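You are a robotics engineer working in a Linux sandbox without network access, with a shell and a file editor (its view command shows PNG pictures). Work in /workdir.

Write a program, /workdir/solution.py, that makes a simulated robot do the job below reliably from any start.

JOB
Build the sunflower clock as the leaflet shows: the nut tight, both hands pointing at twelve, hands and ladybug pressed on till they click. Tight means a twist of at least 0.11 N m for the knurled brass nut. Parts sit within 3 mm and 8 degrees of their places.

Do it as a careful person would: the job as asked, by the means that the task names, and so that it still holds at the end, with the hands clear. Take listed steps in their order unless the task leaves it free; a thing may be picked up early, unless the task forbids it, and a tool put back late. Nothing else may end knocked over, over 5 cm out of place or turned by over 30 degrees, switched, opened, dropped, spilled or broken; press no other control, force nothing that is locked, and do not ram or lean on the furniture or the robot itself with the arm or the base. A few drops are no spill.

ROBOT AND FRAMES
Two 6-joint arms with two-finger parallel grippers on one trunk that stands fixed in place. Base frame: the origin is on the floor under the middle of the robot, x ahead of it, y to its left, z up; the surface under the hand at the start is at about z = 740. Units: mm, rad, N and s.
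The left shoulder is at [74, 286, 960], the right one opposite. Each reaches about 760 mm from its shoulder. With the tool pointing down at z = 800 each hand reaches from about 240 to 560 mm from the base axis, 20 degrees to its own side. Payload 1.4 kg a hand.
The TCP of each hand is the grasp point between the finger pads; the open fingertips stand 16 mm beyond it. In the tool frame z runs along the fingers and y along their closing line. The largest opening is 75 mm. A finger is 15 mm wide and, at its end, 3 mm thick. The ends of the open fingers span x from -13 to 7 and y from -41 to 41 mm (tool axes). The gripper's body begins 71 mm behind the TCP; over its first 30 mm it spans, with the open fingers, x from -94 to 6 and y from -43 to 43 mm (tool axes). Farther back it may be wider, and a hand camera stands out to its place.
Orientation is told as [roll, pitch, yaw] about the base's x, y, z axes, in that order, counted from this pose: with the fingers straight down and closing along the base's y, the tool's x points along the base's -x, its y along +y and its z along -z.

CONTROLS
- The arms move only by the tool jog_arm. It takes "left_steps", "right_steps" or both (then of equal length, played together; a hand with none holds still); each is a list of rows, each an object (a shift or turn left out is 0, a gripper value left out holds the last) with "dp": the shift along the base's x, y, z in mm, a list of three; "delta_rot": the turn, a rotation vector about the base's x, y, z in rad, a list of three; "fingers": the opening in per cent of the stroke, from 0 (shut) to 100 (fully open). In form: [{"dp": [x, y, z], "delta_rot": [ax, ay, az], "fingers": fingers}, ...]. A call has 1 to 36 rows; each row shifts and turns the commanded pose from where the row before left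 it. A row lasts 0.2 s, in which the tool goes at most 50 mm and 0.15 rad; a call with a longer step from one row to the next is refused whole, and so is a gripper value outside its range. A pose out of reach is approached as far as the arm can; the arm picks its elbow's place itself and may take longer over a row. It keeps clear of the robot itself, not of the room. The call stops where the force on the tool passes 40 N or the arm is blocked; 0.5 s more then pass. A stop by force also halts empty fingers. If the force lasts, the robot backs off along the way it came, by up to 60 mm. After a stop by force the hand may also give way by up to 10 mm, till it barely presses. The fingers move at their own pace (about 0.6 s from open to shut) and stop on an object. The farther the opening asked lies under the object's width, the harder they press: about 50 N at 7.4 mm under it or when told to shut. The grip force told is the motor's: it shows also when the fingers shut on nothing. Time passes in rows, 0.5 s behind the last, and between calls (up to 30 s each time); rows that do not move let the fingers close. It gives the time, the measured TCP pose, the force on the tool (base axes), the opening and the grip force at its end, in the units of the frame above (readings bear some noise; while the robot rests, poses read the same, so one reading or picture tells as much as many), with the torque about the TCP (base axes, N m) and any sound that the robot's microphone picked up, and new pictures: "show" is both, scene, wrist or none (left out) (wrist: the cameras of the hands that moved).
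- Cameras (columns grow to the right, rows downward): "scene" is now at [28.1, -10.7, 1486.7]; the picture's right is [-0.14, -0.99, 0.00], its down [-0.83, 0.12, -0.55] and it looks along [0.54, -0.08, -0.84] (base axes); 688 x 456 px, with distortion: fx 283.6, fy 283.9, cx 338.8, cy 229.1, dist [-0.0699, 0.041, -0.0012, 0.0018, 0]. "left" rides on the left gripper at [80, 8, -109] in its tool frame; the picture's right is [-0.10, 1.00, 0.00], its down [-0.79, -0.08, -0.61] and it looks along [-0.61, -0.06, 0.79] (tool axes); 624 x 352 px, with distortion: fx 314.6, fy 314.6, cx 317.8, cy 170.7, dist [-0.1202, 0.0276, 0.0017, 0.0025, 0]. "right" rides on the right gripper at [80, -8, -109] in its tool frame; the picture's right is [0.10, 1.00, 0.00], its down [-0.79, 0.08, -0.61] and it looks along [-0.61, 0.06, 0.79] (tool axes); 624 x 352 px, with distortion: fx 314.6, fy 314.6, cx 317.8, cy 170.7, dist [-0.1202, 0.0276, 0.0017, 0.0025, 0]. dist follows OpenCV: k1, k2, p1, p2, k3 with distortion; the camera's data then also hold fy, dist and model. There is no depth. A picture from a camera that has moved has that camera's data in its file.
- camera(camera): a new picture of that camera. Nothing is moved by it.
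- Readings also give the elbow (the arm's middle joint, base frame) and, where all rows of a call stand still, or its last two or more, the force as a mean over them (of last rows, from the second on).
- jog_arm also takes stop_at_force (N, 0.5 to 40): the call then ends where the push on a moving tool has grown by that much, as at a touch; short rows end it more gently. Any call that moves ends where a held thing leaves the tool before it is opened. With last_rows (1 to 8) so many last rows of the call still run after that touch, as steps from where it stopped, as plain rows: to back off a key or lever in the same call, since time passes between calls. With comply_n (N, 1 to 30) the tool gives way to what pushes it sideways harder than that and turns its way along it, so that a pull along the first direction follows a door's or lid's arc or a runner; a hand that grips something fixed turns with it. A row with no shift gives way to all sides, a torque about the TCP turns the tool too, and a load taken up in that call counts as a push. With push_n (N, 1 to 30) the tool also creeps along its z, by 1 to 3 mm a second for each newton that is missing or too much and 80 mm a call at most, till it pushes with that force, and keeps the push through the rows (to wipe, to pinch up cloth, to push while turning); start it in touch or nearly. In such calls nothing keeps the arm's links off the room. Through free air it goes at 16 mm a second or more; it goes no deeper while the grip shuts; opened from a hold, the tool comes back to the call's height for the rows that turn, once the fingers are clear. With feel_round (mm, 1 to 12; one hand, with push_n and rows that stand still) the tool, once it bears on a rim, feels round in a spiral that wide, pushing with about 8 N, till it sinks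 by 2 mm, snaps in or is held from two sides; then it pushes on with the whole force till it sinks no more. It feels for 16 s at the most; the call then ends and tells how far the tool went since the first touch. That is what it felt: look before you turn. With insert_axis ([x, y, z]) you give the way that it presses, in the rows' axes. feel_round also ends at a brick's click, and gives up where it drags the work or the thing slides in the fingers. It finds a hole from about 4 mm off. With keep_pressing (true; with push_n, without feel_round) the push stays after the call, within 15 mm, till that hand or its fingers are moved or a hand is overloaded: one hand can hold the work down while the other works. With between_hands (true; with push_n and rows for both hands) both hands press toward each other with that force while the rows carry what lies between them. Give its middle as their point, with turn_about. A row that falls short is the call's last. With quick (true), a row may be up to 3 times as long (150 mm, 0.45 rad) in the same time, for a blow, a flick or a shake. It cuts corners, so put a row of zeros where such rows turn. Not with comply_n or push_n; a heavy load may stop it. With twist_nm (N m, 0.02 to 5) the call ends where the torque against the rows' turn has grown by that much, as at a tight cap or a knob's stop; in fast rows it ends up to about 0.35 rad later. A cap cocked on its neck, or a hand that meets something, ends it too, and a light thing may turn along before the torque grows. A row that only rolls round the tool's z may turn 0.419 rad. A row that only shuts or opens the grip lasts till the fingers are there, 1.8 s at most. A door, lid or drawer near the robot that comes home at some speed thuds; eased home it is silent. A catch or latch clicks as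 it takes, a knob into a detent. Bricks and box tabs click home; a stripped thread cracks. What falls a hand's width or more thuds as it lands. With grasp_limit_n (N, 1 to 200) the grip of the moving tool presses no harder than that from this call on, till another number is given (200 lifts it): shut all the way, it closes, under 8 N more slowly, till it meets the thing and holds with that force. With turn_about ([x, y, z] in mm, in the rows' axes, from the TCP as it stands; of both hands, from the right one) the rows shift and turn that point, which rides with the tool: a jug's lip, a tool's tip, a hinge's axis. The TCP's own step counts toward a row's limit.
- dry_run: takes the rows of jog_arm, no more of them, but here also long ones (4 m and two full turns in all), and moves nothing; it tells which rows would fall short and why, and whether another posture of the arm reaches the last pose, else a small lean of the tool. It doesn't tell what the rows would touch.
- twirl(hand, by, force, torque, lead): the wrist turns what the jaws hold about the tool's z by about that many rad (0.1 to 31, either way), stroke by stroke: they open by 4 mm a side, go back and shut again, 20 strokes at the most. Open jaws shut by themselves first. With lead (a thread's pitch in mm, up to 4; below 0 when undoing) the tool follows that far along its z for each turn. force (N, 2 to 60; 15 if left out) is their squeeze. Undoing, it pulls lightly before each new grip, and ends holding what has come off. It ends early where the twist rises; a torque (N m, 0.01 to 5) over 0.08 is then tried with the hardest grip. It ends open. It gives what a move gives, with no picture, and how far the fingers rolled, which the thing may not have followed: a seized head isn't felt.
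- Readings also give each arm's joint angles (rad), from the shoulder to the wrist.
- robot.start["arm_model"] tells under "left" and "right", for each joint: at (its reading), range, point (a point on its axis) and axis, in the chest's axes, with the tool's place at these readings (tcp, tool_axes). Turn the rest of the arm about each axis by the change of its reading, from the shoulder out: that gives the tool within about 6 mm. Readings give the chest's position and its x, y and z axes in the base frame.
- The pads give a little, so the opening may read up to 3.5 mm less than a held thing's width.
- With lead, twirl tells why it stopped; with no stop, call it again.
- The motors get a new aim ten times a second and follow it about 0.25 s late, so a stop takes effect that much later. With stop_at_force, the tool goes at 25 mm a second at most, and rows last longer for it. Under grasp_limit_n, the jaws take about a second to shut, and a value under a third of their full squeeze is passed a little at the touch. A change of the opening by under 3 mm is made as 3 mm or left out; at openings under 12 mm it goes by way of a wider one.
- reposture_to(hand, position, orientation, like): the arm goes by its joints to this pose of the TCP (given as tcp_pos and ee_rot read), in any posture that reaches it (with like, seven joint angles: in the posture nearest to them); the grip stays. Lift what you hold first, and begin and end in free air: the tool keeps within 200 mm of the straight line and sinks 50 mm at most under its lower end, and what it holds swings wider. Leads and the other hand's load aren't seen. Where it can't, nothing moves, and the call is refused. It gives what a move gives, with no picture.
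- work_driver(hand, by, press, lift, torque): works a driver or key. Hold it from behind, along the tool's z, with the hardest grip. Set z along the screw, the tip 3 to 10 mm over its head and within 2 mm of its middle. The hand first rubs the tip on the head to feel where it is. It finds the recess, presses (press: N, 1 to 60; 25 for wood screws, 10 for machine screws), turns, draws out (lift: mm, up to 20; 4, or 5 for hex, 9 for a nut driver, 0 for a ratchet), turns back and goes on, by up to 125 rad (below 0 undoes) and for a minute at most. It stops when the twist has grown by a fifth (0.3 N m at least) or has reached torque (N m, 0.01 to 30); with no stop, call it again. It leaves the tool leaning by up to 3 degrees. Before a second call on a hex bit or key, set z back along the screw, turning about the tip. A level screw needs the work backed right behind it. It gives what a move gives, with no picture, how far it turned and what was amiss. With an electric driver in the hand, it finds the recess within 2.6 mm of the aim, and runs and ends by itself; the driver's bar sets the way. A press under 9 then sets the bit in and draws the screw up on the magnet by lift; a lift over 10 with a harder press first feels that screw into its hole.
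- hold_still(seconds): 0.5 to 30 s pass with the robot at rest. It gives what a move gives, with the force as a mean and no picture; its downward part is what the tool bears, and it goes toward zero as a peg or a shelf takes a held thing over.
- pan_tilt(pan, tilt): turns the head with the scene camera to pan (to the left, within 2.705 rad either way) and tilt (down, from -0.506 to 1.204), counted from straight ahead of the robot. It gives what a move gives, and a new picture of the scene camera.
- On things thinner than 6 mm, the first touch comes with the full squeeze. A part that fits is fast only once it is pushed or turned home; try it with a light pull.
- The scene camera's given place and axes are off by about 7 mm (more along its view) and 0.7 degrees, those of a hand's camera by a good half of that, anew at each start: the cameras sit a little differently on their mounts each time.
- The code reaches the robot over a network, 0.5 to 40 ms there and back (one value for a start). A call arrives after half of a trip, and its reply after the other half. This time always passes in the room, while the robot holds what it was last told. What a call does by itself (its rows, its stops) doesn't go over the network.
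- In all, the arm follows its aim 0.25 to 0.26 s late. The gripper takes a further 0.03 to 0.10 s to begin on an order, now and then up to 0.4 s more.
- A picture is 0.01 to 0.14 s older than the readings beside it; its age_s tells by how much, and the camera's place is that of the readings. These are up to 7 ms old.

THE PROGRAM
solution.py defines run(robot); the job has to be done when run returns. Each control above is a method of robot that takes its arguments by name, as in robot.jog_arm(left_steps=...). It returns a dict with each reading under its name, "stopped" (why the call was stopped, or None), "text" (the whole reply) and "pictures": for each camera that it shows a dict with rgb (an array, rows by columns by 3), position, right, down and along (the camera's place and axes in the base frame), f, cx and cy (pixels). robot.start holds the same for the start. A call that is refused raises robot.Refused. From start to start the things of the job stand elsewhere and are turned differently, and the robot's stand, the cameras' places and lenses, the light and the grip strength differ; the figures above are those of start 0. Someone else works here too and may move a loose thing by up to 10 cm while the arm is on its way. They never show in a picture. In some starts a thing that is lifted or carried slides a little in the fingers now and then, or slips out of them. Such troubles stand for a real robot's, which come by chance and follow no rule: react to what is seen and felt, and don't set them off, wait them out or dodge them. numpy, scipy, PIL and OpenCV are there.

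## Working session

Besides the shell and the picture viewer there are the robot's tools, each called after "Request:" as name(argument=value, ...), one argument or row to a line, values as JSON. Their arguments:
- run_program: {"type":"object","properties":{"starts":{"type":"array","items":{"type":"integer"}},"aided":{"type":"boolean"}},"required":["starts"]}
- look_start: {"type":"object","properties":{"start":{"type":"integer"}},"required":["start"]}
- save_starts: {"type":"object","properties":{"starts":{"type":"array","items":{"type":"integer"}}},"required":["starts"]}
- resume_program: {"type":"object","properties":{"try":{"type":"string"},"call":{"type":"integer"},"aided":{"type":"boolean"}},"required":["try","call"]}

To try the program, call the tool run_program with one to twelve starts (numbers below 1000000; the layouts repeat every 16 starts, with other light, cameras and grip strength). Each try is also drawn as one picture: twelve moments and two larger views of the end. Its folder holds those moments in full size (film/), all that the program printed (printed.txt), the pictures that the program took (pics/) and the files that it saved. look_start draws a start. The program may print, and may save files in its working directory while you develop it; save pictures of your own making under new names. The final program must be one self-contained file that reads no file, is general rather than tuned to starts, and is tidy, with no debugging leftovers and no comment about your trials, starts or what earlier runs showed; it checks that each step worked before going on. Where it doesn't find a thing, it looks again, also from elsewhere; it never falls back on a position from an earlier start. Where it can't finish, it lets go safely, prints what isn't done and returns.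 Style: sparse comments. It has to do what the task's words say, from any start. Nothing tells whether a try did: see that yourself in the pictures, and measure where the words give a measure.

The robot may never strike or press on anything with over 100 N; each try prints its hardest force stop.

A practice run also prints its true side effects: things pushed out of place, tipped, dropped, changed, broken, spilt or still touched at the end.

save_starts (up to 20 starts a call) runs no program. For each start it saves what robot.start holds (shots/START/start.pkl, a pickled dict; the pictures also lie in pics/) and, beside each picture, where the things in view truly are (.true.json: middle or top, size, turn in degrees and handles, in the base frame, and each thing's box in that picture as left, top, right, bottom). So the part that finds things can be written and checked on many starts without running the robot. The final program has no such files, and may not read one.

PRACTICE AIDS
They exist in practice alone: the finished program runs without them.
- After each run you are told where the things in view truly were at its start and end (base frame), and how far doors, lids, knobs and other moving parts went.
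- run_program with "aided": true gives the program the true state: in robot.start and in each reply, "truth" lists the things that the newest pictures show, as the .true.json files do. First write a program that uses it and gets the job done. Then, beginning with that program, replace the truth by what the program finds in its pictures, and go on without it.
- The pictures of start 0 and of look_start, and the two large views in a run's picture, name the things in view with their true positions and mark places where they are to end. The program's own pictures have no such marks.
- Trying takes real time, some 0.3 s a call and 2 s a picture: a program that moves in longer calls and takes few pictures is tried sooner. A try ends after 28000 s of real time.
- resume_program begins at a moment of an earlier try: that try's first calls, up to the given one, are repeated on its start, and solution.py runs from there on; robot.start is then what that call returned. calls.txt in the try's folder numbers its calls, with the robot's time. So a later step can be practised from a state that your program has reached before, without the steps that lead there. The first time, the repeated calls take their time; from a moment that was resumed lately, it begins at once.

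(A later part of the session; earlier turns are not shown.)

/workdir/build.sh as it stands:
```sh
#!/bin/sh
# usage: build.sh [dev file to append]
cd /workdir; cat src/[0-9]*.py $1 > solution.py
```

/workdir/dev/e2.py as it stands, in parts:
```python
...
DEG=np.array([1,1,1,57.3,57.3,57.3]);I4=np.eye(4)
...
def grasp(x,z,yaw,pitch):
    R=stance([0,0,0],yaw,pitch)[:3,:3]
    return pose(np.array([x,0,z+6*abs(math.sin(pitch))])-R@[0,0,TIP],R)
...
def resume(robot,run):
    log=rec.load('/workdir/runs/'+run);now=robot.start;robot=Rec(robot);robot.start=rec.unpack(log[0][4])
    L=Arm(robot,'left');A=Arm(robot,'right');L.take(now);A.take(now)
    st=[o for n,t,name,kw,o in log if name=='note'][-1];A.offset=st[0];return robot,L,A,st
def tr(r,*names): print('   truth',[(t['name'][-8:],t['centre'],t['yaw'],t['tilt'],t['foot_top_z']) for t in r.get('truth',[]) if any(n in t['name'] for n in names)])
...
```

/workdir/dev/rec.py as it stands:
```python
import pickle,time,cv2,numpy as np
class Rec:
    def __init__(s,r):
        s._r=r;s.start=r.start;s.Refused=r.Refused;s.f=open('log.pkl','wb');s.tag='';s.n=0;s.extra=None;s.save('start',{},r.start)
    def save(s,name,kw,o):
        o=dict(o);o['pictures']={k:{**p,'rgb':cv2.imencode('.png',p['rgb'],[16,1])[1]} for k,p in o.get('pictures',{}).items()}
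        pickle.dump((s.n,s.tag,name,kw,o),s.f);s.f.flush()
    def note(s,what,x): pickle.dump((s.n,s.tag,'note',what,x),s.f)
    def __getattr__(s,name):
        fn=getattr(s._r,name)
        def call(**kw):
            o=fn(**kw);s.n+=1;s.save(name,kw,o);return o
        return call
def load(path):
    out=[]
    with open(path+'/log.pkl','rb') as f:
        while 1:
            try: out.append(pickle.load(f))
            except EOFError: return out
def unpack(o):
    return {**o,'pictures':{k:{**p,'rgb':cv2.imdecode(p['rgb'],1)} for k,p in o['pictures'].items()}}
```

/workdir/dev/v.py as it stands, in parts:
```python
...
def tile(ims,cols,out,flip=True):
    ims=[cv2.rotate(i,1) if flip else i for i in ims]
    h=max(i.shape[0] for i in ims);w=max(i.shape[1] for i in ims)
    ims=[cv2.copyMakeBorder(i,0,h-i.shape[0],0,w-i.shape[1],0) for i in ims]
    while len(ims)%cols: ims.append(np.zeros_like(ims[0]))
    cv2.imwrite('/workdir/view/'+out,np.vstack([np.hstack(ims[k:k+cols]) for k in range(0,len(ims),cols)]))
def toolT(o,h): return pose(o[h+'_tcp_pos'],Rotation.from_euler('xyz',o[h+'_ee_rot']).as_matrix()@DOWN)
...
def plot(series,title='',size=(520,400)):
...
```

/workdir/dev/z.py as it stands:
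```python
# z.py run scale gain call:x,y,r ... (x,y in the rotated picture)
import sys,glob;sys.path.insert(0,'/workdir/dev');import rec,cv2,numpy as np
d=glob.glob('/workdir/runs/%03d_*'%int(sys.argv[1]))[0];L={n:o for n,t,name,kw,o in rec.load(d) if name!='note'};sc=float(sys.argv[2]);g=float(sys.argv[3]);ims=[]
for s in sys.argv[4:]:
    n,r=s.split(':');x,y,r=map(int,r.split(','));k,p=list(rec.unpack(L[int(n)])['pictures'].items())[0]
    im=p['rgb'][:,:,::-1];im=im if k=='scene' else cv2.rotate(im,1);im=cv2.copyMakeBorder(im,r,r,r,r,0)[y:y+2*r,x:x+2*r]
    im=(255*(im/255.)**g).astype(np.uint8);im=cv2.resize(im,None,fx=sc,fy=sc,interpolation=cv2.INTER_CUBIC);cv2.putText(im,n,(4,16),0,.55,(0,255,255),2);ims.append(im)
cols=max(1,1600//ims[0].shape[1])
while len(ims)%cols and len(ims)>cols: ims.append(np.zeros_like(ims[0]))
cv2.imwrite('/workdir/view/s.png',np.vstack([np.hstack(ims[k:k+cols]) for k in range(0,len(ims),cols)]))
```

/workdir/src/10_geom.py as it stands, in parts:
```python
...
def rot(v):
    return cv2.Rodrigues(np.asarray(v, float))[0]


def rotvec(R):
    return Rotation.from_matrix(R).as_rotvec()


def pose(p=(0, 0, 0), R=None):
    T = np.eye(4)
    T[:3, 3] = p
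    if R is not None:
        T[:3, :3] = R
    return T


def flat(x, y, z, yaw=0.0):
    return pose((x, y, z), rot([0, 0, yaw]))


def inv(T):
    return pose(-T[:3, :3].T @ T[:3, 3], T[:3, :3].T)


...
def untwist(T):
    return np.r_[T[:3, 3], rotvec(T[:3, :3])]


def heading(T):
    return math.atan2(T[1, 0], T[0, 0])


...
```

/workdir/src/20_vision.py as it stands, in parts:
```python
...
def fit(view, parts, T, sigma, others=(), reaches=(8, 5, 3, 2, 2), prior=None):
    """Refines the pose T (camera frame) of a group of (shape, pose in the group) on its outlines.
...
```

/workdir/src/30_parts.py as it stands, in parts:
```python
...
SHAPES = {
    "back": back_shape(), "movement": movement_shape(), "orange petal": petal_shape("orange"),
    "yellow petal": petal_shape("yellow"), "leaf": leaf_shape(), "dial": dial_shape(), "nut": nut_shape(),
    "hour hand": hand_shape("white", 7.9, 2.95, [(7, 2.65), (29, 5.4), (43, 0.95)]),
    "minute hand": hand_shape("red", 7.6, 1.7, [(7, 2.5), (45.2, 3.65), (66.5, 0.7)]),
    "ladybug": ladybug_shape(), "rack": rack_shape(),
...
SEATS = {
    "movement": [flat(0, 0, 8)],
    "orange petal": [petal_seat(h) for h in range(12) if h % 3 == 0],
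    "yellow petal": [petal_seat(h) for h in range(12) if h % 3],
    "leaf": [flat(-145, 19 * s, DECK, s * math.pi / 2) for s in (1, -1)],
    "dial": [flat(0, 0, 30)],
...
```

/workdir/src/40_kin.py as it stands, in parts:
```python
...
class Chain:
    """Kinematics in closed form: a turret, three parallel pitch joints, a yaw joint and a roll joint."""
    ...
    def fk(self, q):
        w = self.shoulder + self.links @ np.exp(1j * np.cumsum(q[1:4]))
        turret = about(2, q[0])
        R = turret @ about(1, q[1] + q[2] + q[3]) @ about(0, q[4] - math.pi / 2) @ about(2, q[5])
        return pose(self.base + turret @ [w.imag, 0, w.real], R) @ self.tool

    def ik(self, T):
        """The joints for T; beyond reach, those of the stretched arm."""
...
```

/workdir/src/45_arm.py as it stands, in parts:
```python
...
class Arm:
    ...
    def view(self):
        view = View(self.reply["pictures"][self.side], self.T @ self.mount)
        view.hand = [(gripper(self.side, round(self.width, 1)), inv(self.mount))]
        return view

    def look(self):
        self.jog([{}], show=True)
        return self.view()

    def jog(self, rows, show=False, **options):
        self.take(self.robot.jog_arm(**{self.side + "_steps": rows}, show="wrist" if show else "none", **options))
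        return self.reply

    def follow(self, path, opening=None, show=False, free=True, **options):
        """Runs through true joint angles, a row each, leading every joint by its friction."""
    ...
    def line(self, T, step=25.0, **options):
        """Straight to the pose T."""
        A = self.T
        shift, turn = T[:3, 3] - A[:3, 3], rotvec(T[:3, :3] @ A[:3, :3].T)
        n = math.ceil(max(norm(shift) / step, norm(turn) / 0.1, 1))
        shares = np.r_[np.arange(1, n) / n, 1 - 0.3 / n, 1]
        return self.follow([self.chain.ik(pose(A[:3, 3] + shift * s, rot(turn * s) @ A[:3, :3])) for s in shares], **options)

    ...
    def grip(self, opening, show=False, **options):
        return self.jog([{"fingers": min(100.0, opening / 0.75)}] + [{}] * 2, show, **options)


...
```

```bash
cd /workdir; python dev/z.py 13 2.6 0.6 1:300,225,75 3:300,225,75 5:300,225,75 7:300,225,75 9:300,225,75 11:300,225,75 13:300,225,75; python - <<'EOF'
import sys;sys.path.insert(0,'dev');import rec
L=rec.load('runs/013_start4')
print(L[2][4]['text']);print(L[10][4]['text'])
EOF
```

```text
t: 216.8
left_tcp_pos: [198.0, 520.5, 951.1]
left_ee_rot: [0.007, -0.009, 0.904]
left_contact_force: [0.4, 0.4, 0.6]
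left_mean force: [0.09, 0.25, 0.15]
left_moment: [0.02, 0.01, 0.01]
left_width: 74.9
left_grip_force: 0.0
left_joint angles: [-0.993, 0.119, 0.0, 1.813, 1.201, 1.578, -0.089]
left_elbow: [88.0, 342.9, 1221.9]
right_tcp_pos: [425.9, -43.9, 815.1]
right_ee_rot: [0.014, -0.023, -1.239]
right_contact_force: [0.8, -0.1, 0.9]
right_mean force: [0.55, 0.42, 0.27]
right_moment: [-0.01, 0.01, -0.03]
right_width: 74.9
right_grip_force: 0.0
right_joint angles: [0.524, 0.756, 0.0, 1.445, 0.932, 1.595, 1.763]
right_elbow: [233.9, -199.9, 1152.0]
chest position: [0.1, -0.0, 960.0]
chest axes: [[1.0, 0.0, 0.0], [0.0, 1.0, 0.0], [0.0, 0.0, 1.0]]
head pan, tilt: [0.192, 1.11]
fingers rolled: 3.159
strokes: 5
t: 482.3
left_tcp_pos: [198.1, 520.5, 951.6]
left_ee_rot: [0.005, -0.01, 0.904]
left_contact_force: [-0.9, -0.2, 0.5]
left_mean force: [0.12, -0.1, 0.17]
left_moment: [0.01, -0.01, -0.01]
left_width: 74.9
left_grip_force: 0.0
left_joint angles: [-0.993, 0.117, 0.0, 1.813, 1.201, 1.574, -0.089]
left_elbow: [87.9, 342.0, 1221.9]
right_tcp_pos: [434.4, -42.8, 795.8]
right_ee_rot: [0.009, -0.026, 0.44]
right_contact_force: [0.4, 2.0, 1.6]
right_mean force: [0.84, 1.65, 2.0]
right_moment: [-0.04, -0.03, -0.01]
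right_width: 74.9
right_grip_force: 0.1
right_joint angles: [0.586, 1.03, 0.0, 1.018, 1.068, 1.566, 0.147]
right_elbow: [264.9, -163.9, 1095.9]
chest position: [0.1, -0.0, 960.0]
chest axes: [[1.0, 0.0, 0.0], [0.0, 1.0, 0.0], [0.0, 0.0, 1.0]]
head pan, tilt: [0.192, 1.11]
fingers rolled: 0.367
strokes: 2
stopped: the twist at the wrist rose to the torque asked for
```

View /workdir/view/s.png

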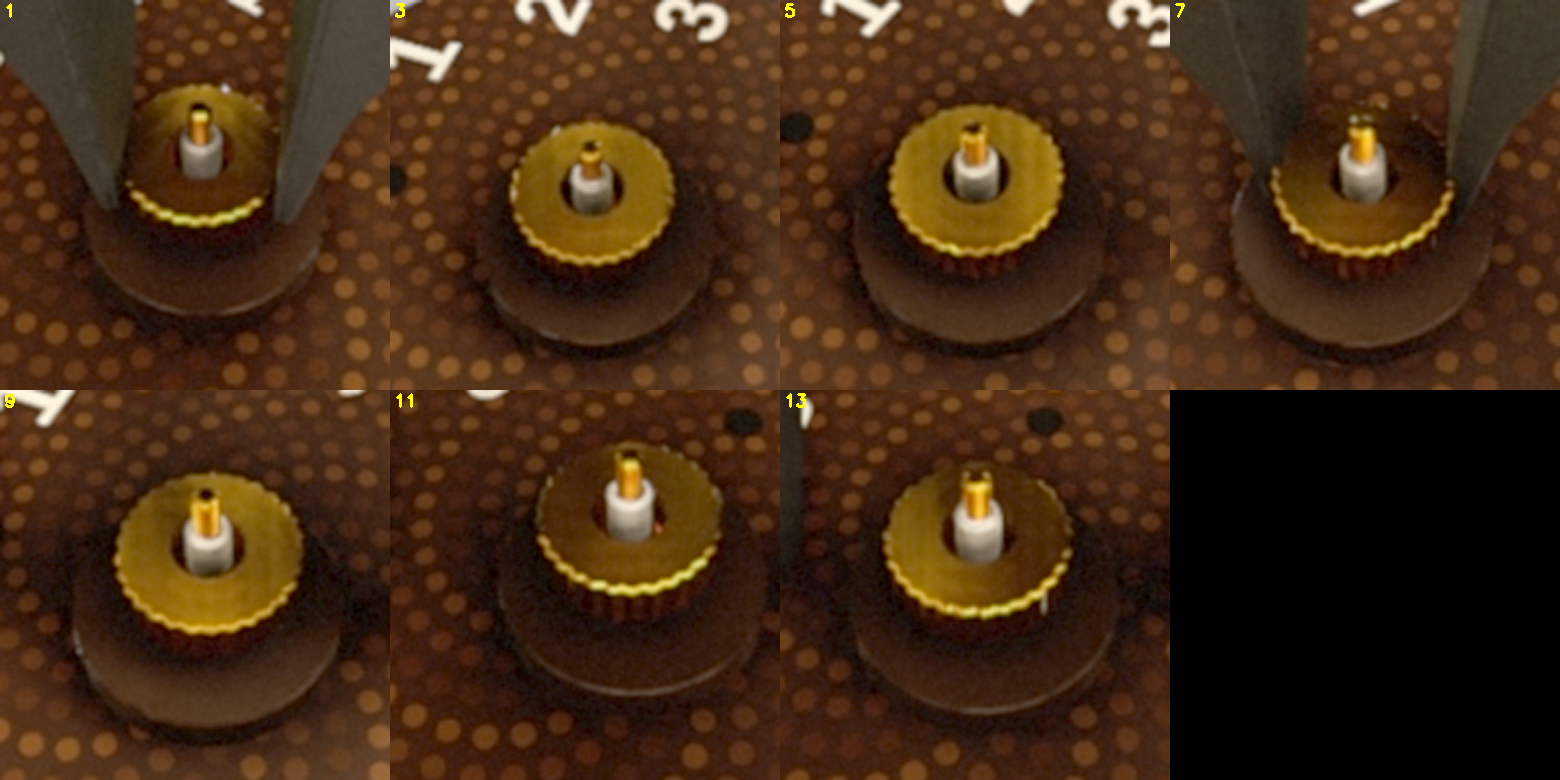

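```bash
cd /workdir; cat >> dev/x.py <<'EOF'
def arc(A,P,a,dz=0,step=.14,**kw):
    """P: frame on the axis; from the pose A should have (P@G) turn by a"""
    C,T=P;n=math.ceil(abs(a)/step)
    return A.follow([A.chain.ik(C@flat(0,0,dz*s,a*s)@inv(C)@T) for s in np.arange(1,n+1)/n],**kw)
def seeback(A,B,group):
    v=A.view();f=fit(v,group,inv(v.T)@B,[4,4,3,.015,.015,.03],v.hand);print('  back %.2f %d'%(f.share,f.count),untwist(inv(B)@v.T@f.T)*DEG,'tool',untwist(inv(v.T@f.T)@A.T)[:3]);return v.T@f.T
def nutz(A,B,z):
    v=A.view();f=fit(v,[(SHAPES['nut'],I4)],inv(v.T)@B@flat(0,0,z),[.5,.5,3,.005,.005,.005],v.hand+[(SHAPES['movement'],inv(v.T)@B@flat(0,0,8))],reaches=(5,3,2,2));E=untwist(inv(B)@v.T@f.T);print('  nut %.2f %d'%(f.share,f.count),E[:3]);return E[2]
EOF
cat dev/x.py > dev/e2.py; cat >> dev/e2.py <<'EOF'
def run(robot):
    robot,L,A,(_,H,B,_)=resume(robot,'012_start4');kind='nut'
    group=[(SHAPES['back'],I4),(SHAPES['movement'],SEATS['movement'][0]),(SHAPES['dial'],flat(0,0,31)),(SHAPES['leaf'],SEATS['leaf'][1])]
    G=grasp(0,2.5,0,0);z=53;yaw=.62;A.look();B=seeback(A,B,group)
    for i in range(12):
        while yaw>-.9:
            C=B@flat(0,0,z);arc(A,(C,C@flat(0,0,-2.5,yaw)@G),-.7,free=False);yaw-=.7
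            print('  %.1f'%yaw,'M',A.reply['right_moment'],'F',A.force,'w',A.width,A.reply.get('sound',''),'z %.1f'%(inv(B)@A.T)[2,3])
        A.jog([{}],show=True);B=seeback(A,B,group);tr(A.reply,'dial','back')
        A.line(B@flat(0,0,z,yaw)@G,free=False);A.grip(40)
        C=B@flat(0,0,z);arc(A,(C,C@flat(0,0,3,yaw)@G),1.9-yaw,show=True);yaw=1.9;B=seeback(A,B,group);z=nutz(A,B,z)
        A.line(B@flat(0,0,z,yaw)@G,show=True);B=seeback(A,B,group);A.grip(15)
EOF
./build.sh dev/e2.py
```

```text
(no output)
```

Request:
resume_program(
  try="runs/012_start4",
  call=73,
  aided=true,
)

```text
start 4: the program ran to its end; ended at 371 s after 131 calls; force stops 0; side effects: sc nut is still touched; picture: runs/014_start4/film.png
truly, at the start (base frame, mm): green clock back middle [377.0, -47.0, 758.0], turned -88.0 degrees; black clock movement middle [440.0, -216.0, 772.0], turned -123.0 degrees; orange petal middle [254.0, 196.0, 747.0], turned -89.0 degrees; yellow petal middle [380.0, 326.0, 747.0], turned 63.0 degrees; yellow petal middle [483.0, 350.0, 747.0], turned -170.0 degrees; orange petal middle [287.0, 393.0, 747.0], turned -110.0 degrees; yellow petal middle [312.0, 303.0, 747.0], turned 101.0 degrees; yellow petal middle [324.0, 495.0, 747.0], turned 34.0 degrees; orange petal middle [389.0, 104.0, 747.0], turned 30.0 degrees; yellow petal middle [558.0, 475.0, 747.0], turned 78.0 degrees; orange petal middle [509.0, 241.0, 747.0], turned -131.0 degrees; yellow petal middle [364.0, 215.0, 747.0], turned 22.0 degrees; yellow petal middle [561.0, 154.0, 747.0], turned 20.0 degrees; brown clock dial middle [521.0, -382.0, 771.0], turned -91.0 degrees; green leaf middle [266.0, -247.0, 747.0], turned 80.0 degrees; green leaf middle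 [357.0, -190.0, 747.0], turned -94.0 degrees
truly, at the end (base frame, mm): green clock back middle [440.0, -9.0, 758.0], turned 153.0 degrees; black clock movement middle [418.0, -53.0, 780.0], turned 152.0 degrees; orange petal middle [254.0, 196.0, 747.0], turned -89.0 degrees; yellow petal middle [380.0, 326.0, 747.0], turned 63.0 degrees; yellow petal middle [483.0, 350.0, 747.0], turned -170.0 degrees; orange petal middle [287.0, 393.0, 747.0], turned -110.0 degrees; yellow petal middle [312.0, 303.0, 747.0], turned 101.0 degrees; yellow petal middle [324.0, 495.0, 747.0], turned 34.0 degrees; orange petal middle [487.0, 147.0, 747.0], turned 122.0 degrees; yellow petal middle [658.0, 288.0, 747.0], turned 22.0 degrees; yellow petal middle [558.0, 475.0, 747.0], turned 78.0 degrees; orange petal middle [509.0, 241.0, 747.0], turned -131.0 degrees; yellow petal middle [364.0, 215.0, 747.0], turned 22.0 degrees; yellow petal middle [561.0, 154.0, 747.0], turned 20.0 degrees; brown clock dial middle [418.0, -53.0, 778.0], turned 154.0 degrees; green leaf middle [445.0, 95.0, 762.0], turned 153.0 degrees
0.27] tool [ 0.24 -0.64 66.47]
   truth [('ock back', [375.0, -49.0, 758.0], -88.0, 0, [740.0, 777.0]), ('ock dial', [424.0, -49.0, 779.0], -88.0, 1, [769.0, 789.0])]
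  back 0.62 206 [ 0.31 -1.49  0.57 -0.32  0.21 -0.21] tool [ 0.2   1.14 71.31]
  nut 0.48 41 [ 0.7   0.09 49.4 ]
  back 0.61 204 [-0.32  0.05 -0.39 -0.48  0.14  0.01] tool [-1.17 -1.6  69.22]
  1.2 M [0.01, 0.03, 0.01] F [-2.7 -1.6  1.1] w 24.1  z 68.6
  0.5 M [-0.03, -0.02, 0.05] F [ 1.2  0.4 -1.4] w 24.1  z 69.3
  -0.2 M [-0.04, 0.1, 0.0] F [2.3 1.4 0.3] w 24.1  z 68.8
  -0.9 M [0.04, 0.05, 0.03] F [ 0.7  1.5 -0.3] w 24.1  z 68.7
  -1.6 M [-0.06, 0.09, 0.05] F [ 2.4  2.5 -0.1] w 24.1  z 68.7
  back 0.58 195 [-0.05  1.49  0.02  0.84 -0.55  0.34] tool [ 0.24  0.95 68.61]
   truth [('ock back', [374.0, -49.0, 758.0], -88.0, 0, [740.0, 777.0]), ('ock dial', [423.0, -49.0, 779.0], -88.0, 2, [769.0, 790.0])]
  back 0.62 205 [ 0.18 -1.2   0.4  -0.7   0.28 -0.35] tool [ 0.38  1.87 70.57]
  nut 0.35 28 [ 0.59  0.   47.91]
  back 0.61 199 [-1.11 -0.14 -0.72 -0.23  0.06  0.05] tool [ 1.28 -0.08 66.5 ]
  1.2 M [-0.05, -0.01, 0.04] F [-0.8 -1.   1.3] w 24.8  z 66.5
  0.5 M [-0.09, -0.01, 0.04] F [-0.5  0.7  1.7] w 24.8  z 66.8
  -0.2 M [-0.06, 0.06, 0.05] F [ 1.9  1.4 -0.5] w 24.8  z 66.7
  -0.9 M [-0.04, 0.04, 0.05] F [-1.3 -1.4  0. ] w 24.8  z 66.3
  -1.6 M [-0.07, 0.11, 0.02] F [3.2 1.8 0.8] w 24.8  z 66.8
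  back 0.56 184 [ 0.52  1.75  0.72  0.96 -0.67  0.34] tool [-0.1   0.11 65.94]
   truth [('ock back', [374.0, -49.0, 758.0], -88.0, 0, [740.0, 777.0]), ('ock dial', [423.0, -49.0, 780.0], -88.0, 2, [768.0, 791.0])]
  back 0.62 205 [ 0.75 -1.08  0.76 -0.43  0.33 -0.2 ] tool [-0.99  0.95 68.13]
  nut 0.30 24 [ 0.66  0.02 47.83]
  back 0.60 199 [-1.31 -0.02 -1.49 -0.33  0.32 -0.02] tool [-0.31 -1.97 65.78]
  1.2 M [0.05, 0.06, 0.0] F [-1.4 -2.6  0.4] w 24.1  z 65.6
  0.5 M [-0.08, 0.06, 0.24] F [3.6 2.2 1.1] w 24.1  z 66.0
  -0.2 M [-0.13, -0.02, 0.2] F [ 4.7  2.8 -0.2] w 24.1  z 66.1
  -0.9 M [-0.03, 0.05, 0.16] F [2.5 2.  0.5] w 24.1  z 65.5
  -1.6 M [-0.03, 0.04, 0.18] F [1.6 1.7 0.2] w 24.1  z 65.3
  back 0.34 111 [-5.4  -2.77 -0.13  0.53  0.16  0.26] tool [ 0.82  0.41 65.33]
   truth [('ock back', [440.0, -9.0, 758.0], 154.0, 0, [740.0, 777.0]), ('ock dial', [418.0, -53.0, 779.0], 155.0, 1, [770.0, 787.0])]
  back 0.39 126 [ 1.25 -2.3   0.81 -0.23  0.66 -0.05] tool [-2.96  2.87 68.22]
  nut 0.41 34 [ 0.1  -0.25 46.59]
  back 0.39 128 [-1.06  0.46 -0.77 -0.13  0.02 -0.17] tool [ 0.39 -1.2  65.47]
```

```bash
cd /workdir; cat runs/014_start4/printed.txt | cut -c1-200 | head -110
```

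```text
  back 0.77 117 [ 1.27 -2.06 -0.74 -0.07  0.07 -0.46] tool [-0.91 -0.48 69.91]
  -0.1 M [-0.01, -0.03, 0.03] F [-2.1 -0.2  1.2] w 24.8  z 70.2
  -0.8 M [-0.07, -0.09, 0.03] F [-2.6 -0.5  1.5] w 24.8  z 69.5
  -1.5 M [-0.04, -0.05, 0.04] F [2.4 1.9 1. ] w 24.8  z 69.7
  back 0.56 171 [-0.05  4.44 -0.29  1.1  -1.13  0.55] tool [ 1.62 -0.15 69.93]
   truth [('ock back', [377.0, -47.0, 758.0], -88.0, 0, [740.0, 777.0]), ('ock dial', [426.0, -47.0, 779.0], -86.0, 2, [769.0, 790.0])]
  back 0.60 196 [ 0.84 -2.25  0.92 -0.68  0.17 -0.32] tool [-1.    0.54 70.65]
  nut 0.44 37 [ 0.68  0.07 52.69]
  back 0.60 196 [-0.39  0.45 -0.44 -0.02  0.13 -0.01] tool [-0.86 -0.95 67.81]
  1.2 M [0.0, -0.03, 0.04] F [-3.1 -1.8 -0.8] w 24.1  z 66.0
  0.5 M [0.03, -0.01, 0.02] F [ 1.1  1.  -0.2] w 24.1  z 65.6
  -0.2 M [0.02, 0.02, 0.03] F [ 4.   2.1 -1.6] w 24.1  z 66.2
  -0.9 M [0.03, 0.03, 0.02] F [ 2.4  2.3 -1.1] w 24.1  z 66.2
  -1.6 M [0.02, 0.04, 0.0] F [ 2.   2.4 -0.9] w 24.1  z 67.5
  back 0.46 149 [-1.54  0.33  1.05 -0.4  -0.87  0.06] tool [ 1.89  0.16 66.35]
   truth [('ock back', [376.0, -48.0, 758.0], -88.0, 0, [740.0, 777.0]), ('ock dial', [424.0, -48.0, 781.0], -87.0, 1, [772.0, 790.0])]
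  back 0.64 214 [ 1.88 -1.41 -0.42  0.16  0.62 -0.42] tool [-1.36  3.63 76.77]
  nut 0.40 34 [ 0.2  -0.14 52.36]
  back 0.61 203 [-0.69  0.27 -1.06  0.02  0.18  0.07] tool [-0.3  -0.   71.29]
  1.2 M [-0.04, 0.09, 0.06] F [-1.7 -1.2  1.6] w 24.8  z 70.9
  0.5 M [-0.07, 0.03, 0.07] F [-1.4 -0.2 -0.3] w 24.8  z 71.2
  -0.2 M [-0.09, 0.02, 0.04] F [3.1 2.6 1.1] w 24.8  z 70.8
  -0.9 M [-0.02, 0.07, 0.06] F [3.4 1.9 1.4] w 24.8  z 70.6
  -1.6 M [-0.06, 0.1, 0.08] F [2.7 0.8 0.1] w 24.8  z 70.9
  back 0.62 206 [ 0.62  1.73  0.11  0.73 -0.33  0.29] tool [-0.73 -0.34 70.66]
   truth [('ock back', [376.0, -48.0, 758.0], -88.0, 0, [740.0, 777.0]), ('ock dial', [425.0, -47.0, 779.0], -88.0, 1, [769.0, 790.0])]
  back 0.63 207 [-0.17 -1.86  0.53 -0.49  0.35 -0.3 ] tool [-0.06  2.1  72.66]
  nut 0.34 29 [ 0.33 -0.13 52.07]
  back 0.63 207 [-0.68  0.11 -0.38 -0.05  0.08  0.06] tool [-0.12 -0.84 69.7 ]
  1.2 M [-0.1, -0.04, 0.04] F [-0.8  0.3  2.1] w 24.1  z 69.3
  0.5 M [-0.01, 0.03, 0.02] F [-0.1  0.9 -1.5] w 24.1  z 70.4
  -0.2 M [-0.02, -0.02, 0.04] F [2.1 2.2 2. ] w 24.1  z 69.5
  -0.9 M [-0.02, 0.09, 0.02] F [ 3.8  4.4 -0.2] w 24.1  z 69.3
  -1.6 M [0.0, 0.03, 0.02] F [ 2.5  2.6 -1.6] w 24.1  z 69.2
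  back 0.60 200 [ 0.36  1.25 -0.3   0.58 -0.35  0.17] tool [ 0.03  1.11 69.29]
   truth [('ock back', [376.0, -48.0, 758.0], -88.0, 0, [740.0, 777.0]), ('ock dial', [425.0, -47.0, 779.0], -88.0, 1, [769.0, 789.0])]
  back 0.61 202 [ 0.07 -1.52  0.73 -0.53 -0.04 -0.32] tool [ 0.8   2.58 72.85]
  nut 0.33 28 [ 0.35 -0.02 51.16]
  back 0.62 203 [-0.43  0.18 -0.1   0.07  0.23 -0.06] tool [-1.54 -0.25 68.49]
  1.2 M [-0.04, -0.11, 0.03] F [-3.5 -1.8  0.5] w 24.5  z 67.2
  0.5 M [-0.03, 0.02, 0.06] F [3.5 1.8 0.7] w 24.5  z 67.8
  -0.2 M [-0.09, 0.13, -0.01] F [2.4 1.5 0.6] w 24.5  z 67.7
  -0.9 M [-0.04, 0.06, 0.03] F [-1.6  0.1  0.7] w 24.5  z 67.0
  -1.6 M [-0.02, 0.08, 0.03] F [ 1.6  1.8 -0.2] w 24.5  z 67.6
  back 0.60 196 [-0.49  1.51 -0.1   0.81 -0.57  0.4 ] tool [ 0.03 -0.31 67.63]
   truth [('ock back', [376.0, -48.0, 758.0], -88.0, 0, [740.0, 777.0]), ('ock dial', [424.0, -48.0, 780.0], -88.0, 2, [769.0, 791.0])]
  back 0.63 207 [ 0.04 -1.74 -0.06 -0.58  0.33 -0.42] tool [-2.35  0.45 70.82]
  nut 0.49 41 [ 0.91  0.19 50.46]
  back 0.60 203 [-0.72  0.02 -0.58 -0.2   0.16  0.01] tool [-0.78 -3.21 68.3 ]
  1.2 M [0.01, 0.03, 0.04] F [-1.5 -2.3  0.3] w 24.8  z 66.9
  0.5 M [-0.01, 0.02, 0.02] F [ 1.8  0.9 -1.5] w 24.8  z 67.1
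  -0.2 M [-0.04, 0.06, 0.01] F [3.1 2.7 0.2] w 24.8  z 66.6
  -0.9 M [-0.04, 0.01, 0.04] F [ 1.9  2.6 -1.3] w 24.8  z 66.3
  -1.6 M [0.03, -0.01, 0.09] F [ 2.2  1.4 -2. ] w 24.8  z 66.3
  back 0.57 186 [-0.93  0.82 -0.03  0.6  -0.32  0.31] tool [ 0.86  2.52 66.27]
   truth [('ock back', [375.0, -48.0, 758.0], -88.0, 0, [740.0, 777.0]), ('ock dial', [423.0, -49.0, 779.0], -87.0, 1, [770.0, 789.0])]
  back 0.61 198 [ 1.15 -1.12  0.91 -0.58  0.24 -0.33] tool [-0.04  4.84 69.95]
  nut 0.29 24 [ 0.57  0.07 50.55]
  back 0.61 199 [-0.03 -0.09 -0.21  0.02 -0.08 -0.03] tool [-1.62  0.95 66.6 ]
  1.2 M [-0.04, 0.01, 0.01] F [-1.1 -0.4  0.5] w 24.1  z 66.3
  0.5 M [0.03, -0.01, 0.06] F [-0.7 -1.4  0.3] w 24.1  z 66.8
  -0.2 M [-0.03, 0.07, 0.01] F [ 3.6  4.  -0.1] w 24.1  z 66.3
  -0.9 M [0.03, 0.03, 0.02] F [ 1.9  2.5 -0.1] w 24.1  z 65.4
  -1.6 M [0.05, 0.02, 0.09] F [ 3.7  2.4 -0.9] w 24.1  z 65.5
  back 0.59 189 [-1.91  0.9  -0.32  0.05 -0.36  0.28] tool [ 0.81 -0.37 65.63]
   truth [('ock back', [375.0, -49.0, 758.0], -88.0, 0, [740.0, 777.0]), ('ock dial', [423.0, -49.0, 779.0], -87.0, 1, [770.0, 788.0])]
  back 0.62 205 [ 1.54 -1.56  0.37 -0.31  0.44 -0.4 ] tool [-0.74  2.31 70.82]
  nut 0.32 27 [ 0.39 -0.05 49.47]
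  back 0.63 207 [-0.52  0.44 -0.31  0.    0.06  0.06] tool [ 1.3  -0.77 68.14]
  1.2 M [0.03, 0.05, 0.04] F [-2.4 -1.9  1.5] w 24.8  z 67.0
  0.5 M [-0.15, -0.08, 0.02] F [2.  2.1 1.9] w 24.8  z 67.7
  -0.2 M [-0.09, 0.12, 0.05] F [3.2 3.2 1.1] w 24.8  z 67.9
  -0.9 M [-0.03, 0.1, 0.03] F [1.3 1.8 1.1] w 24.8  z 67.7
  -1.6 M [-0.1, 0.12, 0.04] F [3.4 1.8 0.8] w 24.8  z 67.7
  back 0.57 189 [ 0.28  1.99 -0.07  1.14 -0.63  0.42] tool [-0.33  0.86 67.59]
   truth [('ock back', [375.0, -49.0, 758.0], -88.0, 0, [740.0, 777.0]), ('ock dial', [423.0, -49.0, 780.0], -88.0, 2, [768.0, 792.0])]
  back 0.63 203 [ 0.43 -2.17  0.32 -0.93  0.66 -0.34] tool [-1.72  0.93 67.15]
  nut 0.33 26 [ 0.4  -0.05 49.18]
  back 0.63 206 [-0.77  0.09 -0.45 -0.31  0.14 -0.06] tool [-0.75  0.35 67.  ]
  1.2 M [-0.07, 0.0, 0.05] F [-1.6 -1.5  1. ] w 24.5  z 66.7
  0.5 M [-0.06, 0.03, 0.03] F [3.1 3.4 1.1] w 24.5  z 66.9
  -0.2 M [-0.04, 0.0, 0.09] F [1.8 2.5 0.7] w 24.5  z 66.8
  -0.9 M [-0.04, 0.05, 0.04] F [2.9 3.2 0. ] w 24.5  z 66.2
  -1.6 M [-0.04, 0.05, 0.02] F [ 4.   1.3 -0.5] w 24.5  z 66.5
  back 0.60 193 [ 0.49  1.39 -0.25  0.98 -0.25  0.27] tool [ 0.24 -0.64 66.47]
   truth [('ock back', [375.0, -49.0, 758.0], -88.0, 0, [740.0, 777.0]), ('ock dial', [424.0, -49.0, 779.0], -88.0, 1, [769.0, 789.0])]
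  back 0.62 206 [ 0.31 -1.49  0.57 -0.32  0.21 -0.21] tool [ 0.2   1.14 71.31]
  nut 0.48 41 [ 0.7   0.09 49.4 ]
  back 0.61 204 [-0.32  0.05 -0.39 -0.48  0.14  0.01] tool [-1.17 -1.6  69.22]
  1.2 M [0.01, 0.03, 0.01] F [-2.7 -1.6  1.1] w 24.1  z 68.6
  0.5 M [-0.03, -0.02, 0.05] F [ 1.2  0.4 -1.4] w 24.1  z 69.3
  -0.2 M [-0.04, 0.1, 0.0] F [2.3 1.4 0.3] w 24.1  z 68.8
  -0.9 M [0.04, 0.05, 0.03] F [ 0.7  1.5 -0.3] w 24.1  z 68.7
  -1.6 M [-0.06, 0.09, 0.05] F [ 2.4  2.5 -0.1] w 24.1  z 68.7
  back 0.58 195 [-0.05  1.49  0.02  0.84 -0.55  0.34] tool [ 0.24  0.95 68.61]
   truth [('ock back', [374.0, -49.0, 758.0], -88.0, 0, [740.0, 777.0]), ('ock dial', [423.0, -49.0, 779.0], -88.0, 2, [769.0, 790.0])]
  back 0.62 205 [ 0.18 -1.2   0.4  -0.7   0.28 -0.35] tool [ 0.38  1.87 70.57]
  nut 0.35 28 [ 0.59  0.   47.91]
  back 0.61 199 [-1.11 -0.14 -0.72 -0.23  0.06  0.05] tool [ 1.28 -0.08 66.5 ]
  1.2 M [-0.05, -0.01, 0.04] F [-0.8 -1.   1.3] w 24.8  z 66.5
  0.5 M [-0.09, -0.01, 0.04] F [-0.5  0.7  1.7] w 24.8  z 66.8
  -0.2 M [-0.06, 0.06, 0.05] F [ 1.9  1.4 -0.5] w 24.8  z 66.7
  -0.9 M [-0.04, 0.04, 0.05] F [-1.3 -1.4  0. ] w 24.8  z 66.3
  -1.6 M [-0.07, 0.11, 0.02] F [3.2 1.8 0.8] w 24.8  z 66.8
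  back 0.56 184 [ 0.52  1.75  0.72  0.96 -0.67  0.34] tool [-0.1   0.11 65.94]
   truth [('ock back', [374.0, -49.0, 758.0], -88.0, 0, [740.0, 777.0]), ('ock dial', [423.0, -49.0, 780.0], -88.0, 2, [768.0, 791.0])]
  back 0.62 205 [ 0.75 -1.08  0.76 -0.43  0.33 -0.2 ] tool [-0.99  0.95 68.13]
  nut 0.30 24 [ 0.66  0.02 47.83]
  back 0.60 199 [-1.31 -0.02 -1.49 -0.33  0.32 -0.02] tool [-0.31 -1.97 65.78]
  1.2 M [0.05, 0.06, 0.0] F [-1.4 -2.6  0.4] w 24.1  z 65.6
```

```bash
cd /workdir; head -3 runs/014_start4/calls.txt; tail -14 runs/014_start4/calls.txt; python - <<'EOF'
import sys;sys.path.insert(0,'dev');import rec
L=rec.load('runs/014_start4')
for n,t,name,kw,o in L[-14:]: print(n,len(kw['right_steps']),o['t'],o['right_ee_rot'],o['right_moment'],o['right_width'])
EOF
```

```text
1 4.2 s jog_arm
2 7.5 s jog_arm
3 10.2 s jog_arm
191 348.0 s jog_arm
192 349.4 s jog_arm
193 350.9 s jog_arm
194 352.5 s jog_arm
195 354.0 s jog_arm
196 355.6 s jog_arm
197 357.2 s jog_arm
198 358.7 s jog_arm
199 359.4 s jog_arm
200 360.6 s jog_arm
201 361.9 s jog_arm
202 367.8 s jog_arm
203 369.2 s jog_arm
204 370.8 s jog_arm
118 27 348.0 [-0.028, 0.016, 1.969] [-0.03, 0.01, -0.03] 39.5
119 3 349.4 [-0.018, 0.009, 1.953] [0.01, -0.02, 0.01] 39.5
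120 3 350.9 [-0.014, 0.012, 1.949] [-0.01, 0.01, 0.01] 24.1
121 5 352.5 [-0.025, 0.006, 1.26] [0.05, 0.06, 0.0] 24.1
122 5 354.0 [-0.017, -0.017, 0.588] [-0.08, 0.06, 0.24] 24.1
123 5 355.6 [-0.002, -0.024, -0.124] [-0.13, -0.02, 0.2] 24.1
124 5 357.2 [0.004, -0.019, -0.822] [-0.03, 0.05, 0.16] 24.1
125 5 358.7 [0.01, -0.009, -1.499] [-0.03, 0.04, 0.18] 24.1
126 1 359.4 [0.01, -0.009, -1.499] [-0.1, 0.03, 0.15] 24.1
127 2 360.6 [0.014, -0.007, -1.508] [-0.01, 0.04, 0.18] 24.1
128 3 361.9 [0.015, -0.007, -1.52] [-0.02, 0.03, 0.0] 40.2
129 27 367.8 [-0.021, 0.012, 1.985] [-0.01, 0.01, -0.01] 40.2
130 3 369.2 [-0.002, 0.009, 1.955] [0.0, -0.01, 0.02] 40.2
131 3 370.8 [-0.002, 0.009, 1.955] [0.02, 0.01, 0.04] 24.8
```

```bash
cd /workdir; cat dev/x.py > dev/e2.py; cat >> dev/e2.py <<'EOF'
def run(robot):
    robot,L,A,(_,H,B,_)=resume(robot,'012_start4');kind='nut';B=flat(423,-49,740,math.radians(2))
    group=[(SHAPES['back'],I4),(SHAPES['movement'],SEATS['movement'][0]),(SHAPES['dial'],flat(0,0,31)),(SHAPES['leaf'],SEATS['leaf'][1])]
    G=grasp(0,2.5,0,0);z=47;A.look();B=seeback(A,B,group);yaw=heading(inv(B)@A.T@inv(G));push=12
    for i in range(22):
        if i==16: push=30
        C=B@flat(0,0,z);arc(A,(C,C@flat(0,0,-push,yaw)@G),-.1,step=.034,free=False);yaw-=.1
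        r=A.jog([{}]*3,show=i%2)
        print('  %.2f %.3f'%(yaw,r['right_ee_rot'][2]),'M',r['right_moment'],'F',A.force,'w',A.width,[(k,v) for k,v in r.items() if 'sound' in k or 'hear' in k],r['stopped'],'z %.1f'%(inv(B)@A.T)[2,3])
        if i%2: tr(r,'dial','back')
EOF
./build.sh dev/e2.py
```

```text
(no output)
```

Request:
resume_program(
  try="runs/014_start4",
  call=194,
  aided=true,
)

```text
start 4: the program ran to its end; ended at 404 s after 45 calls; force stops 0; side effects: sc dial is still touched; sc nut is still touched; picture: runs/015_start4/film.png
truly, at the start (base frame, mm): green clock back middle [377.0, -47.0, 758.0], turned -88.0 degrees; black clock movement middle [440.0, -216.0, 772.0], turned -123.0 degrees; orange petal middle [254.0, 196.0, 747.0], turned -89.0 degrees; yellow petal middle [380.0, 326.0, 747.0], turned 63.0 degrees; yellow petal middle [483.0, 350.0, 747.0], turned -170.0 degrees; orange petal middle [287.0, 393.0, 747.0], turned -110.0 degrees; yellow petal middle [312.0, 303.0, 747.0], turned 101.0 degrees; yellow petal middle [324.0, 495.0, 747.0], turned 34.0 degrees; orange petal middle [389.0, 104.0, 747.0], turned 30.0 degrees; yellow petal middle [558.0, 475.0, 747.0], turned 78.0 degrees; orange petal middle [509.0, 241.0, 747.0], turned -131.0 degrees; yellow petal middle [364.0, 215.0, 747.0], turned 22.0 degrees; yellow petal middle [561.0, 154.0, 747.0], turned 20.0 degrees; brown clock dial middle [521.0, -382.0, 771.0], turned -91.0 degrees; green leaf middle [266.0, -247.0, 747.0], turned 80.0 degrees; green leaf middle [357.0, -190.0, 747.0], turned -94.0 degrees
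truly, at the end (base frame, mm): green clock back middle [397.0, -21.0, 758.0], turned -126.0 degrees; black clock movement middle [437.0, -50.0, 780.0], turned -128.0 degrees; orange petal middle [254.0, 196.0, 747.0], turned -89.0 degrees; yellow petal middle [380.0, 326.0, 747.0], turned 63.0 degrees; yellow petal middle [483.0, 350.0, 747.0], turned -170.0 degrees; orange petal middle [287.0, 393.0, 747.0], turned -110.0 degrees; yellow petal middle [312.0, 303.0, 747.0], turned 101.0 degrees; yellow petal middle [324.0, 495.0, 747.0], turned 34.0 degrees; orange petal middle [389.0, 104.0, 747.0], turned 30.0 degrees; yellow petal middle [658.0, 288.0, 747.0], turned 22.0 degrees; yellow petal middle [558.0, 475.0, 747.0], turned 78.0 degrees; orange petal middle [509.0, 241.0, 747.0], turned -131.0 degrees; yellow petal middle [364.0, 215.0, 747.0], turned 22.0 degrees; yellow petal middle [561.0, 154.0, 747.0], turned 20.0 degrees; brown clock dial middle [436.0, -51.0, 778.0], turned -126.0 degrees; green leaf middle [295.0, 1.0, 762.0], turned -126.0 degrees
 truth [('ock back', [374.0, -49.0, 758.0], -89.0, 0, [740.0, 777.0]), ('ock dial', [423.0, -49.0, 778.0], -88.0, 0, [771.0, 786.0])]
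  0.51 0.585 M [-0.03, -0.01, 0.22] F [-0.05  0.53  8.06] w 24.1 [] None z 63.0
  0.41 0.494 M [-0.14, -0.07, 0.32] F [-0.72  0.42  4.7 ] w 24.1 [] None z 63.5
   truth [('ock back', [374.0, -49.0, 758.0], -89.0, 0, [740.0, 777.0]), ('ock dial', [423.0, -49.0, 778.0], -88.0, 0, [771.0, 786.0])]
  0.31 0.396 M [-0.18, 0.0, 0.34] F [1.97 1.93 5.61] w 24.1 [] None z 63.8
  0.21 0.302 M [-0.14, -0.01, 0.37] F [0.78 0.92 4.64] w 24.1 [] None z 63.6
   truth [('ock back', [377.0, -45.0, 758.0], -94.0, 0, [740.0, 777.0]), ('ock dial', [426.0, -49.0, 778.0], -93.0, 0, [771.0, 786.0])]
  0.11 0.210 M [-0.14, -0.06, 0.41] F [-0.52 -0.39  4.33] w 24.1 [] None z 63.1
  0.01 0.110 M [-0.19, -0.02, 0.38] F [2.09 1.36 5.51] w 24.1 [] None z 63.5
   truth [('ock back', [382.0, -39.0, 758.0], -102.0, 0, [740.0, 777.0]), ('ock dial', [430.0, -50.0, 779.0], -101.0, 1, [770.0, 787.0])]
  -0.09 0.014 M [-0.15, 0.01, 0.33] F [1.94 0.88 5.03] w 24.1 [] None z 63.1
  -0.19 -0.087 M [-0.17, 0.02, 0.38] F [2.04 1.21 5.34] w 24.1 [] None z 63.1
   truth [('ock back', [387.0, -32.0, 758.0], -111.0, 0, [740.0, 777.0]), ('ock dial', [432.0, -51.0, 779.0], -111.0, 1, [770.0, 787.0])]
  -0.29 -0.194 M [-0.22, 0.0, 0.31] F [1.99 0.06 4.99] w 24.1 [] None z 63.4
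  -0.39 -0.290 M [-0.22, -0.02, 0.27] F [ 0.56 -0.08  4.61] w 24.1 [] None z 63.0
   truth [('ock back', [393.0, -27.0, 758.0], -122.0, 0, [740.0, 777.0]), ('ock dial', [434.0, -53.0, 779.0], -121.0, 1, [770.0, 788.0])]
  -0.49 -0.370 M [-0.36, 0.08, 0.47] F [ 1.9  -0.22 11.1 ] w 24.5 [] None z 62.0
  -0.59 -0.472 M [-0.34, 0.06, 0.42] F [ 0.06 -0.43  9.75] w 24.5 [] None z 61.4
   truth [('ock back', [396.0, -23.0, 758.0], -125.0, 0, [740.0, 777.0]), ('ock dial', [435.0, -51.0, 778.0], -124.0, 0, [771.0, 786.0])]
  -0.69 -0.557 M [-0.35, 0.03, 0.48] F [ 1.34 -0.22 11.23] w 24.8 [] None z 61.3
  -0.79 -0.681 M [-0.34, 0.1, 0.23] F [ 1.04 -0.15 10.78] w 24.8 [] None z 60.9
   truth [('ock back', [397.0, -21.0, 758.0], -126.0, 0, [740.0, 777.0]), ('ock dial', [436.0, -51.0, 778.0], -126.0, 0, [771.0, 786.0])]
  -0.89 -0.787 M [-0.32, 0.1, 0.23] F [-0.06 -0.79  9.87] w 25.2 [] None z 60.6
  -0.99 -0.879 M [-0.3, 0.14, 0.15] F [ 0.95 -0.47 10.84] w 25.2 [] None z 60.6
   truth [('ock back', [397.0, -21.0, 758.0], -126.0, 0, [740.0, 777.0]), ('ock dial', [436.0, -51.0, 778.0], -126.0, 0, [771.0, 786.0])]
```

```bash
cd /workdir; cat runs/015_start4/printed.txt | cut -c1-200 | head -20
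```

```text
  back 0.77 167 [ 2.19  1.12  1.91  0.05 -0.72 -1.25] tool [ 0.34  0.05 64.52]
  1.11 1.154 M [0.02, 0.05, 0.04] F [-2.68 -0.08  6.75] w 24.1 [] None z 63.4
  1.01 1.052 M [-0.02, -0.03, 0.06] F [-2.58 -0.63  6.05] w 24.1 [] None z 63.4
   truth [('ock back', [374.0, -49.0, 758.0], -89.0, 0, [740.0, 777.0]), ('ock dial', [423.0, -48.0, 778.0], -88.0, 0, [771.0, 786.0])]
  0.91 0.958 M [0.0, 0.08, 0.03] F [-2.66 -0.92  6.18] w 24.1 [] None z 63.3
  0.81 0.862 M [-0.02, -0.04, 0.14] F [-2.96 -0.62  6.08] w 24.1 [] None z 63.2
   truth [('ock back', [374.0, -49.0, 758.0], -89.0, 0, [740.0, 777.0]), ('ock dial', [423.0, -48.0, 778.0], -88.0, 0, [771.0, 786.0])]
  0.71 0.766 M [-0.05, -0.07, 0.13] F [-2.09 -0.36  6.1 ] w 24.1 [] None z 63.2
  0.61 0.676 M [-0.05, -0.11, 0.2] F [-2.84 -0.99  6.64] w 24.1 [] None z 63.0
   truth [('ock back', [374.0, -49.0, 758.0], -89.0, 0, [740.0, 777.0]), ('ock dial', [423.0, -49.0, 778.0], -88.0, 0, [771.0, 786.0])]
  0.51 0.585 M [-0.03, -0.01, 0.22] F [-0.05  0.53  8.06] w 24.1 [] None z 63.0
  0.41 0.494 M [-0.14, -0.07, 0.32] F [-0.72  0.42  4.7 ] w 24.1 [] None z 63.5
   truth [('ock back', [374.0, -49.0, 758.0], -89.0, 0, [740.0, 777.0]), ('ock dial', [423.0, -49.0, 778.0], -88.0, 0, [771.0, 786.0])]
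  0.31 0.396 M [-0.18, 0.0, 0.34] F [1.97 1.93 5.61] w 24.1 [] None z 63.8
  0.21 0.302 M [-0.14, -0.01, 0.37] F [0.78 0.92 4.64] w 24.1 [] None z 63.6
   truth [('ock back', [377.0, -45.0, 758.0], -94.0, 0, [740.0, 777.0]), ('ock dial', [426.0, -49.0, 778.0], -93.0, 0, [771.0, 786.0])]
  0.11 0.210 M [-0.14, -0.06, 0.41] F [-0.52 -0.39  4.33] w 24.1 [] None z 63.1
  0.01 0.110 M [-0.19, -0.02, 0.38] F [2.09 1.36 5.51] w 24.1 [] None z 63.5
   truth [('ock back', [382.0, -39.0, 758.0], -102.0, 0, [740.0, 777.0]), ('ock dial', [430.0, -50.0, 779.0], -101.0, 1, [770.0, 787.0])]
  -0.09 0.014 M [-0.15, 0.01, 0.33] F [1.94 0.88 5.03] w 24.1 [] None z 63.1
```

```bash
cd /workdir; python - <<'EOF'
import sys;sys.path.insert(0,'dev');import rec
L=rec.load('runs/015_start4')
base=set(L[1][4])
for n,t,name,kw,o in L:
    ex={k:v for k,v in o.items() if k not in base and 'mean' not in k and 'allow' not in k}
    if n and ex: print(n,ex)
print(L[-5][4]['text'][-600:])
EOF
python dev/z.py 15 2.6 0.6 1:300,225,75 17:300,225,75 37:300,225,75 45:300,225,75
```

```text
 0.0, 1.813, 1.199, 1.576, -0.089]
left_elbow: [88.0, 342.9, 1221.9]
right_tcp_pos: [433.3, -47.4, 802.0]
right_ee_rot: [0.068, -0.042, -0.681]
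right_contact_force: [0.7, -0.2, 10.8]
right_mean force: [1.04, -0.15, 10.78]
right_moment: [-0.34, 0.1, 0.23]
right_width: 24.8
right_grip_force: 58.8
right_joint angles: [0.51, 0.824, 0.0, 1.379, 0.862, 1.583, 1.189]
right_elbow: [246.8, -195.9, 1139.0]
right joints allow a turn about the tool's z of: [0.698, -3.316]
chest position: [0.0, -0.0, 960.0]
chest axes: [[1.0, 0.0, 0.0002], [0.0, 1.0, 0.0], [-0.0002, 0.0, 1.0]]
head pan, tilt: [0.192, 1.11]
```

View /workdir/view/s.png

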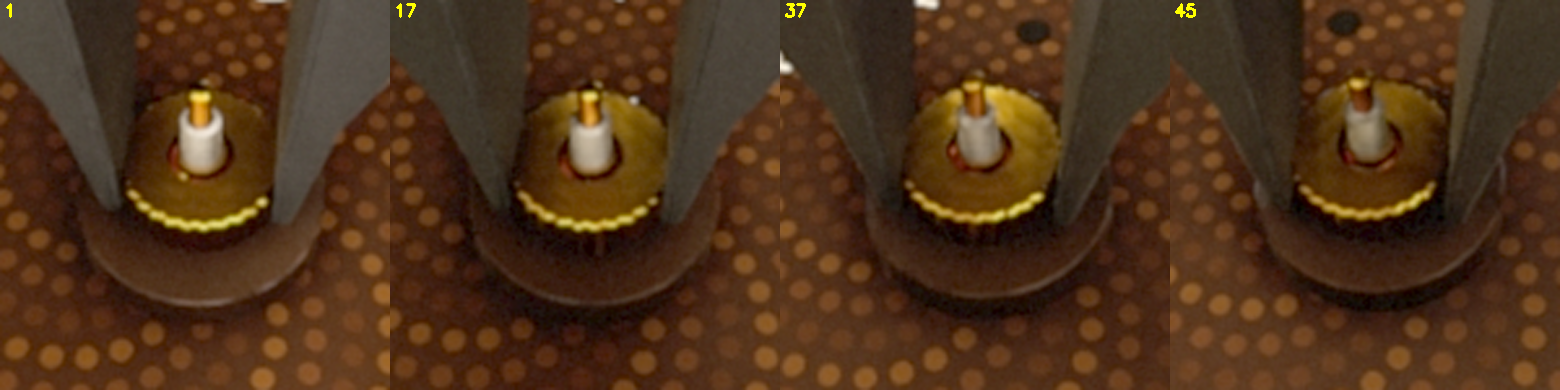

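```bash
cd /workdir; cat > dev/t14.py <<'EOF'
exec(open('/workdir/dev/v.py').read())
sys.path.insert(0,'dev');import rec
L0=rec.load('runs/012_start4');start=L0[0][4]
seq=[x for x in L0[1:] if x[2]!='note']+rec.load('runs/014_start4')[1:122]+rec.load('runs/015_start4')[1:]
c=Chain(start['arm_model']['right'],np.array(start['chest position']))
aim=toolT(start,'right');D=[]
def jac(q):
    T=c.fk(q);return np.stack([np.r_[(c.fk(q+d)[:3,3]-T[:3,3])/1e3,rotvec(c.fk(q+d)[:3,:3]@T[:3,:3].T)]/1e-5 for d in np.eye(6)*1e-5],1)
for n,t,name,kw,o in seq:
    if 'right_steps' not in kw: continue
    for r in kw['right_steps']: aim=pose(aim[:3,3]+r.get('dp',[0,0,0]),rot(r.get('delta_rot',[0,0,0]))@aim[:3,:3])
    q=c.ik(toolT(o,'right'));W=np.r_[o.get('right_mean force',o['right_contact_force']),o['right_moment']]
    D.append((c.ik(aim)-q,-jac(q).T@W,W))
lead,tau,W=(np.array(x) for x in zip(*D))
for j in range(6):
    k=np.polyfit(lead[-70:,j],tau[-70:,j],1);print(j,k,np.std(tau[-70:,j]-np.polyval(k,lead[-70:,j])))
tile([plot([(lead[:-45,j]*1e3,tau[:-45,j],0),(lead[-45:,j]*1e3,tau[-45:,j],0)],'j%d'%j,(460,340)) for j in range(6)],3,'a.png',False)
EOF
python dev/t14.py
```

```text
0 [32.75 -0.02] 0.23287635025834227
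1 [60.01  0.63] 0.8186792406375342
2 [68.86 -0.11] 0.5879550882870956
3 [16.45  0.25] 0.42011598184280813
4 [ 3.73 -0.  ] 0.08343386073880027
5 [ 8.82 -0.09] 0.07339470694373396
```

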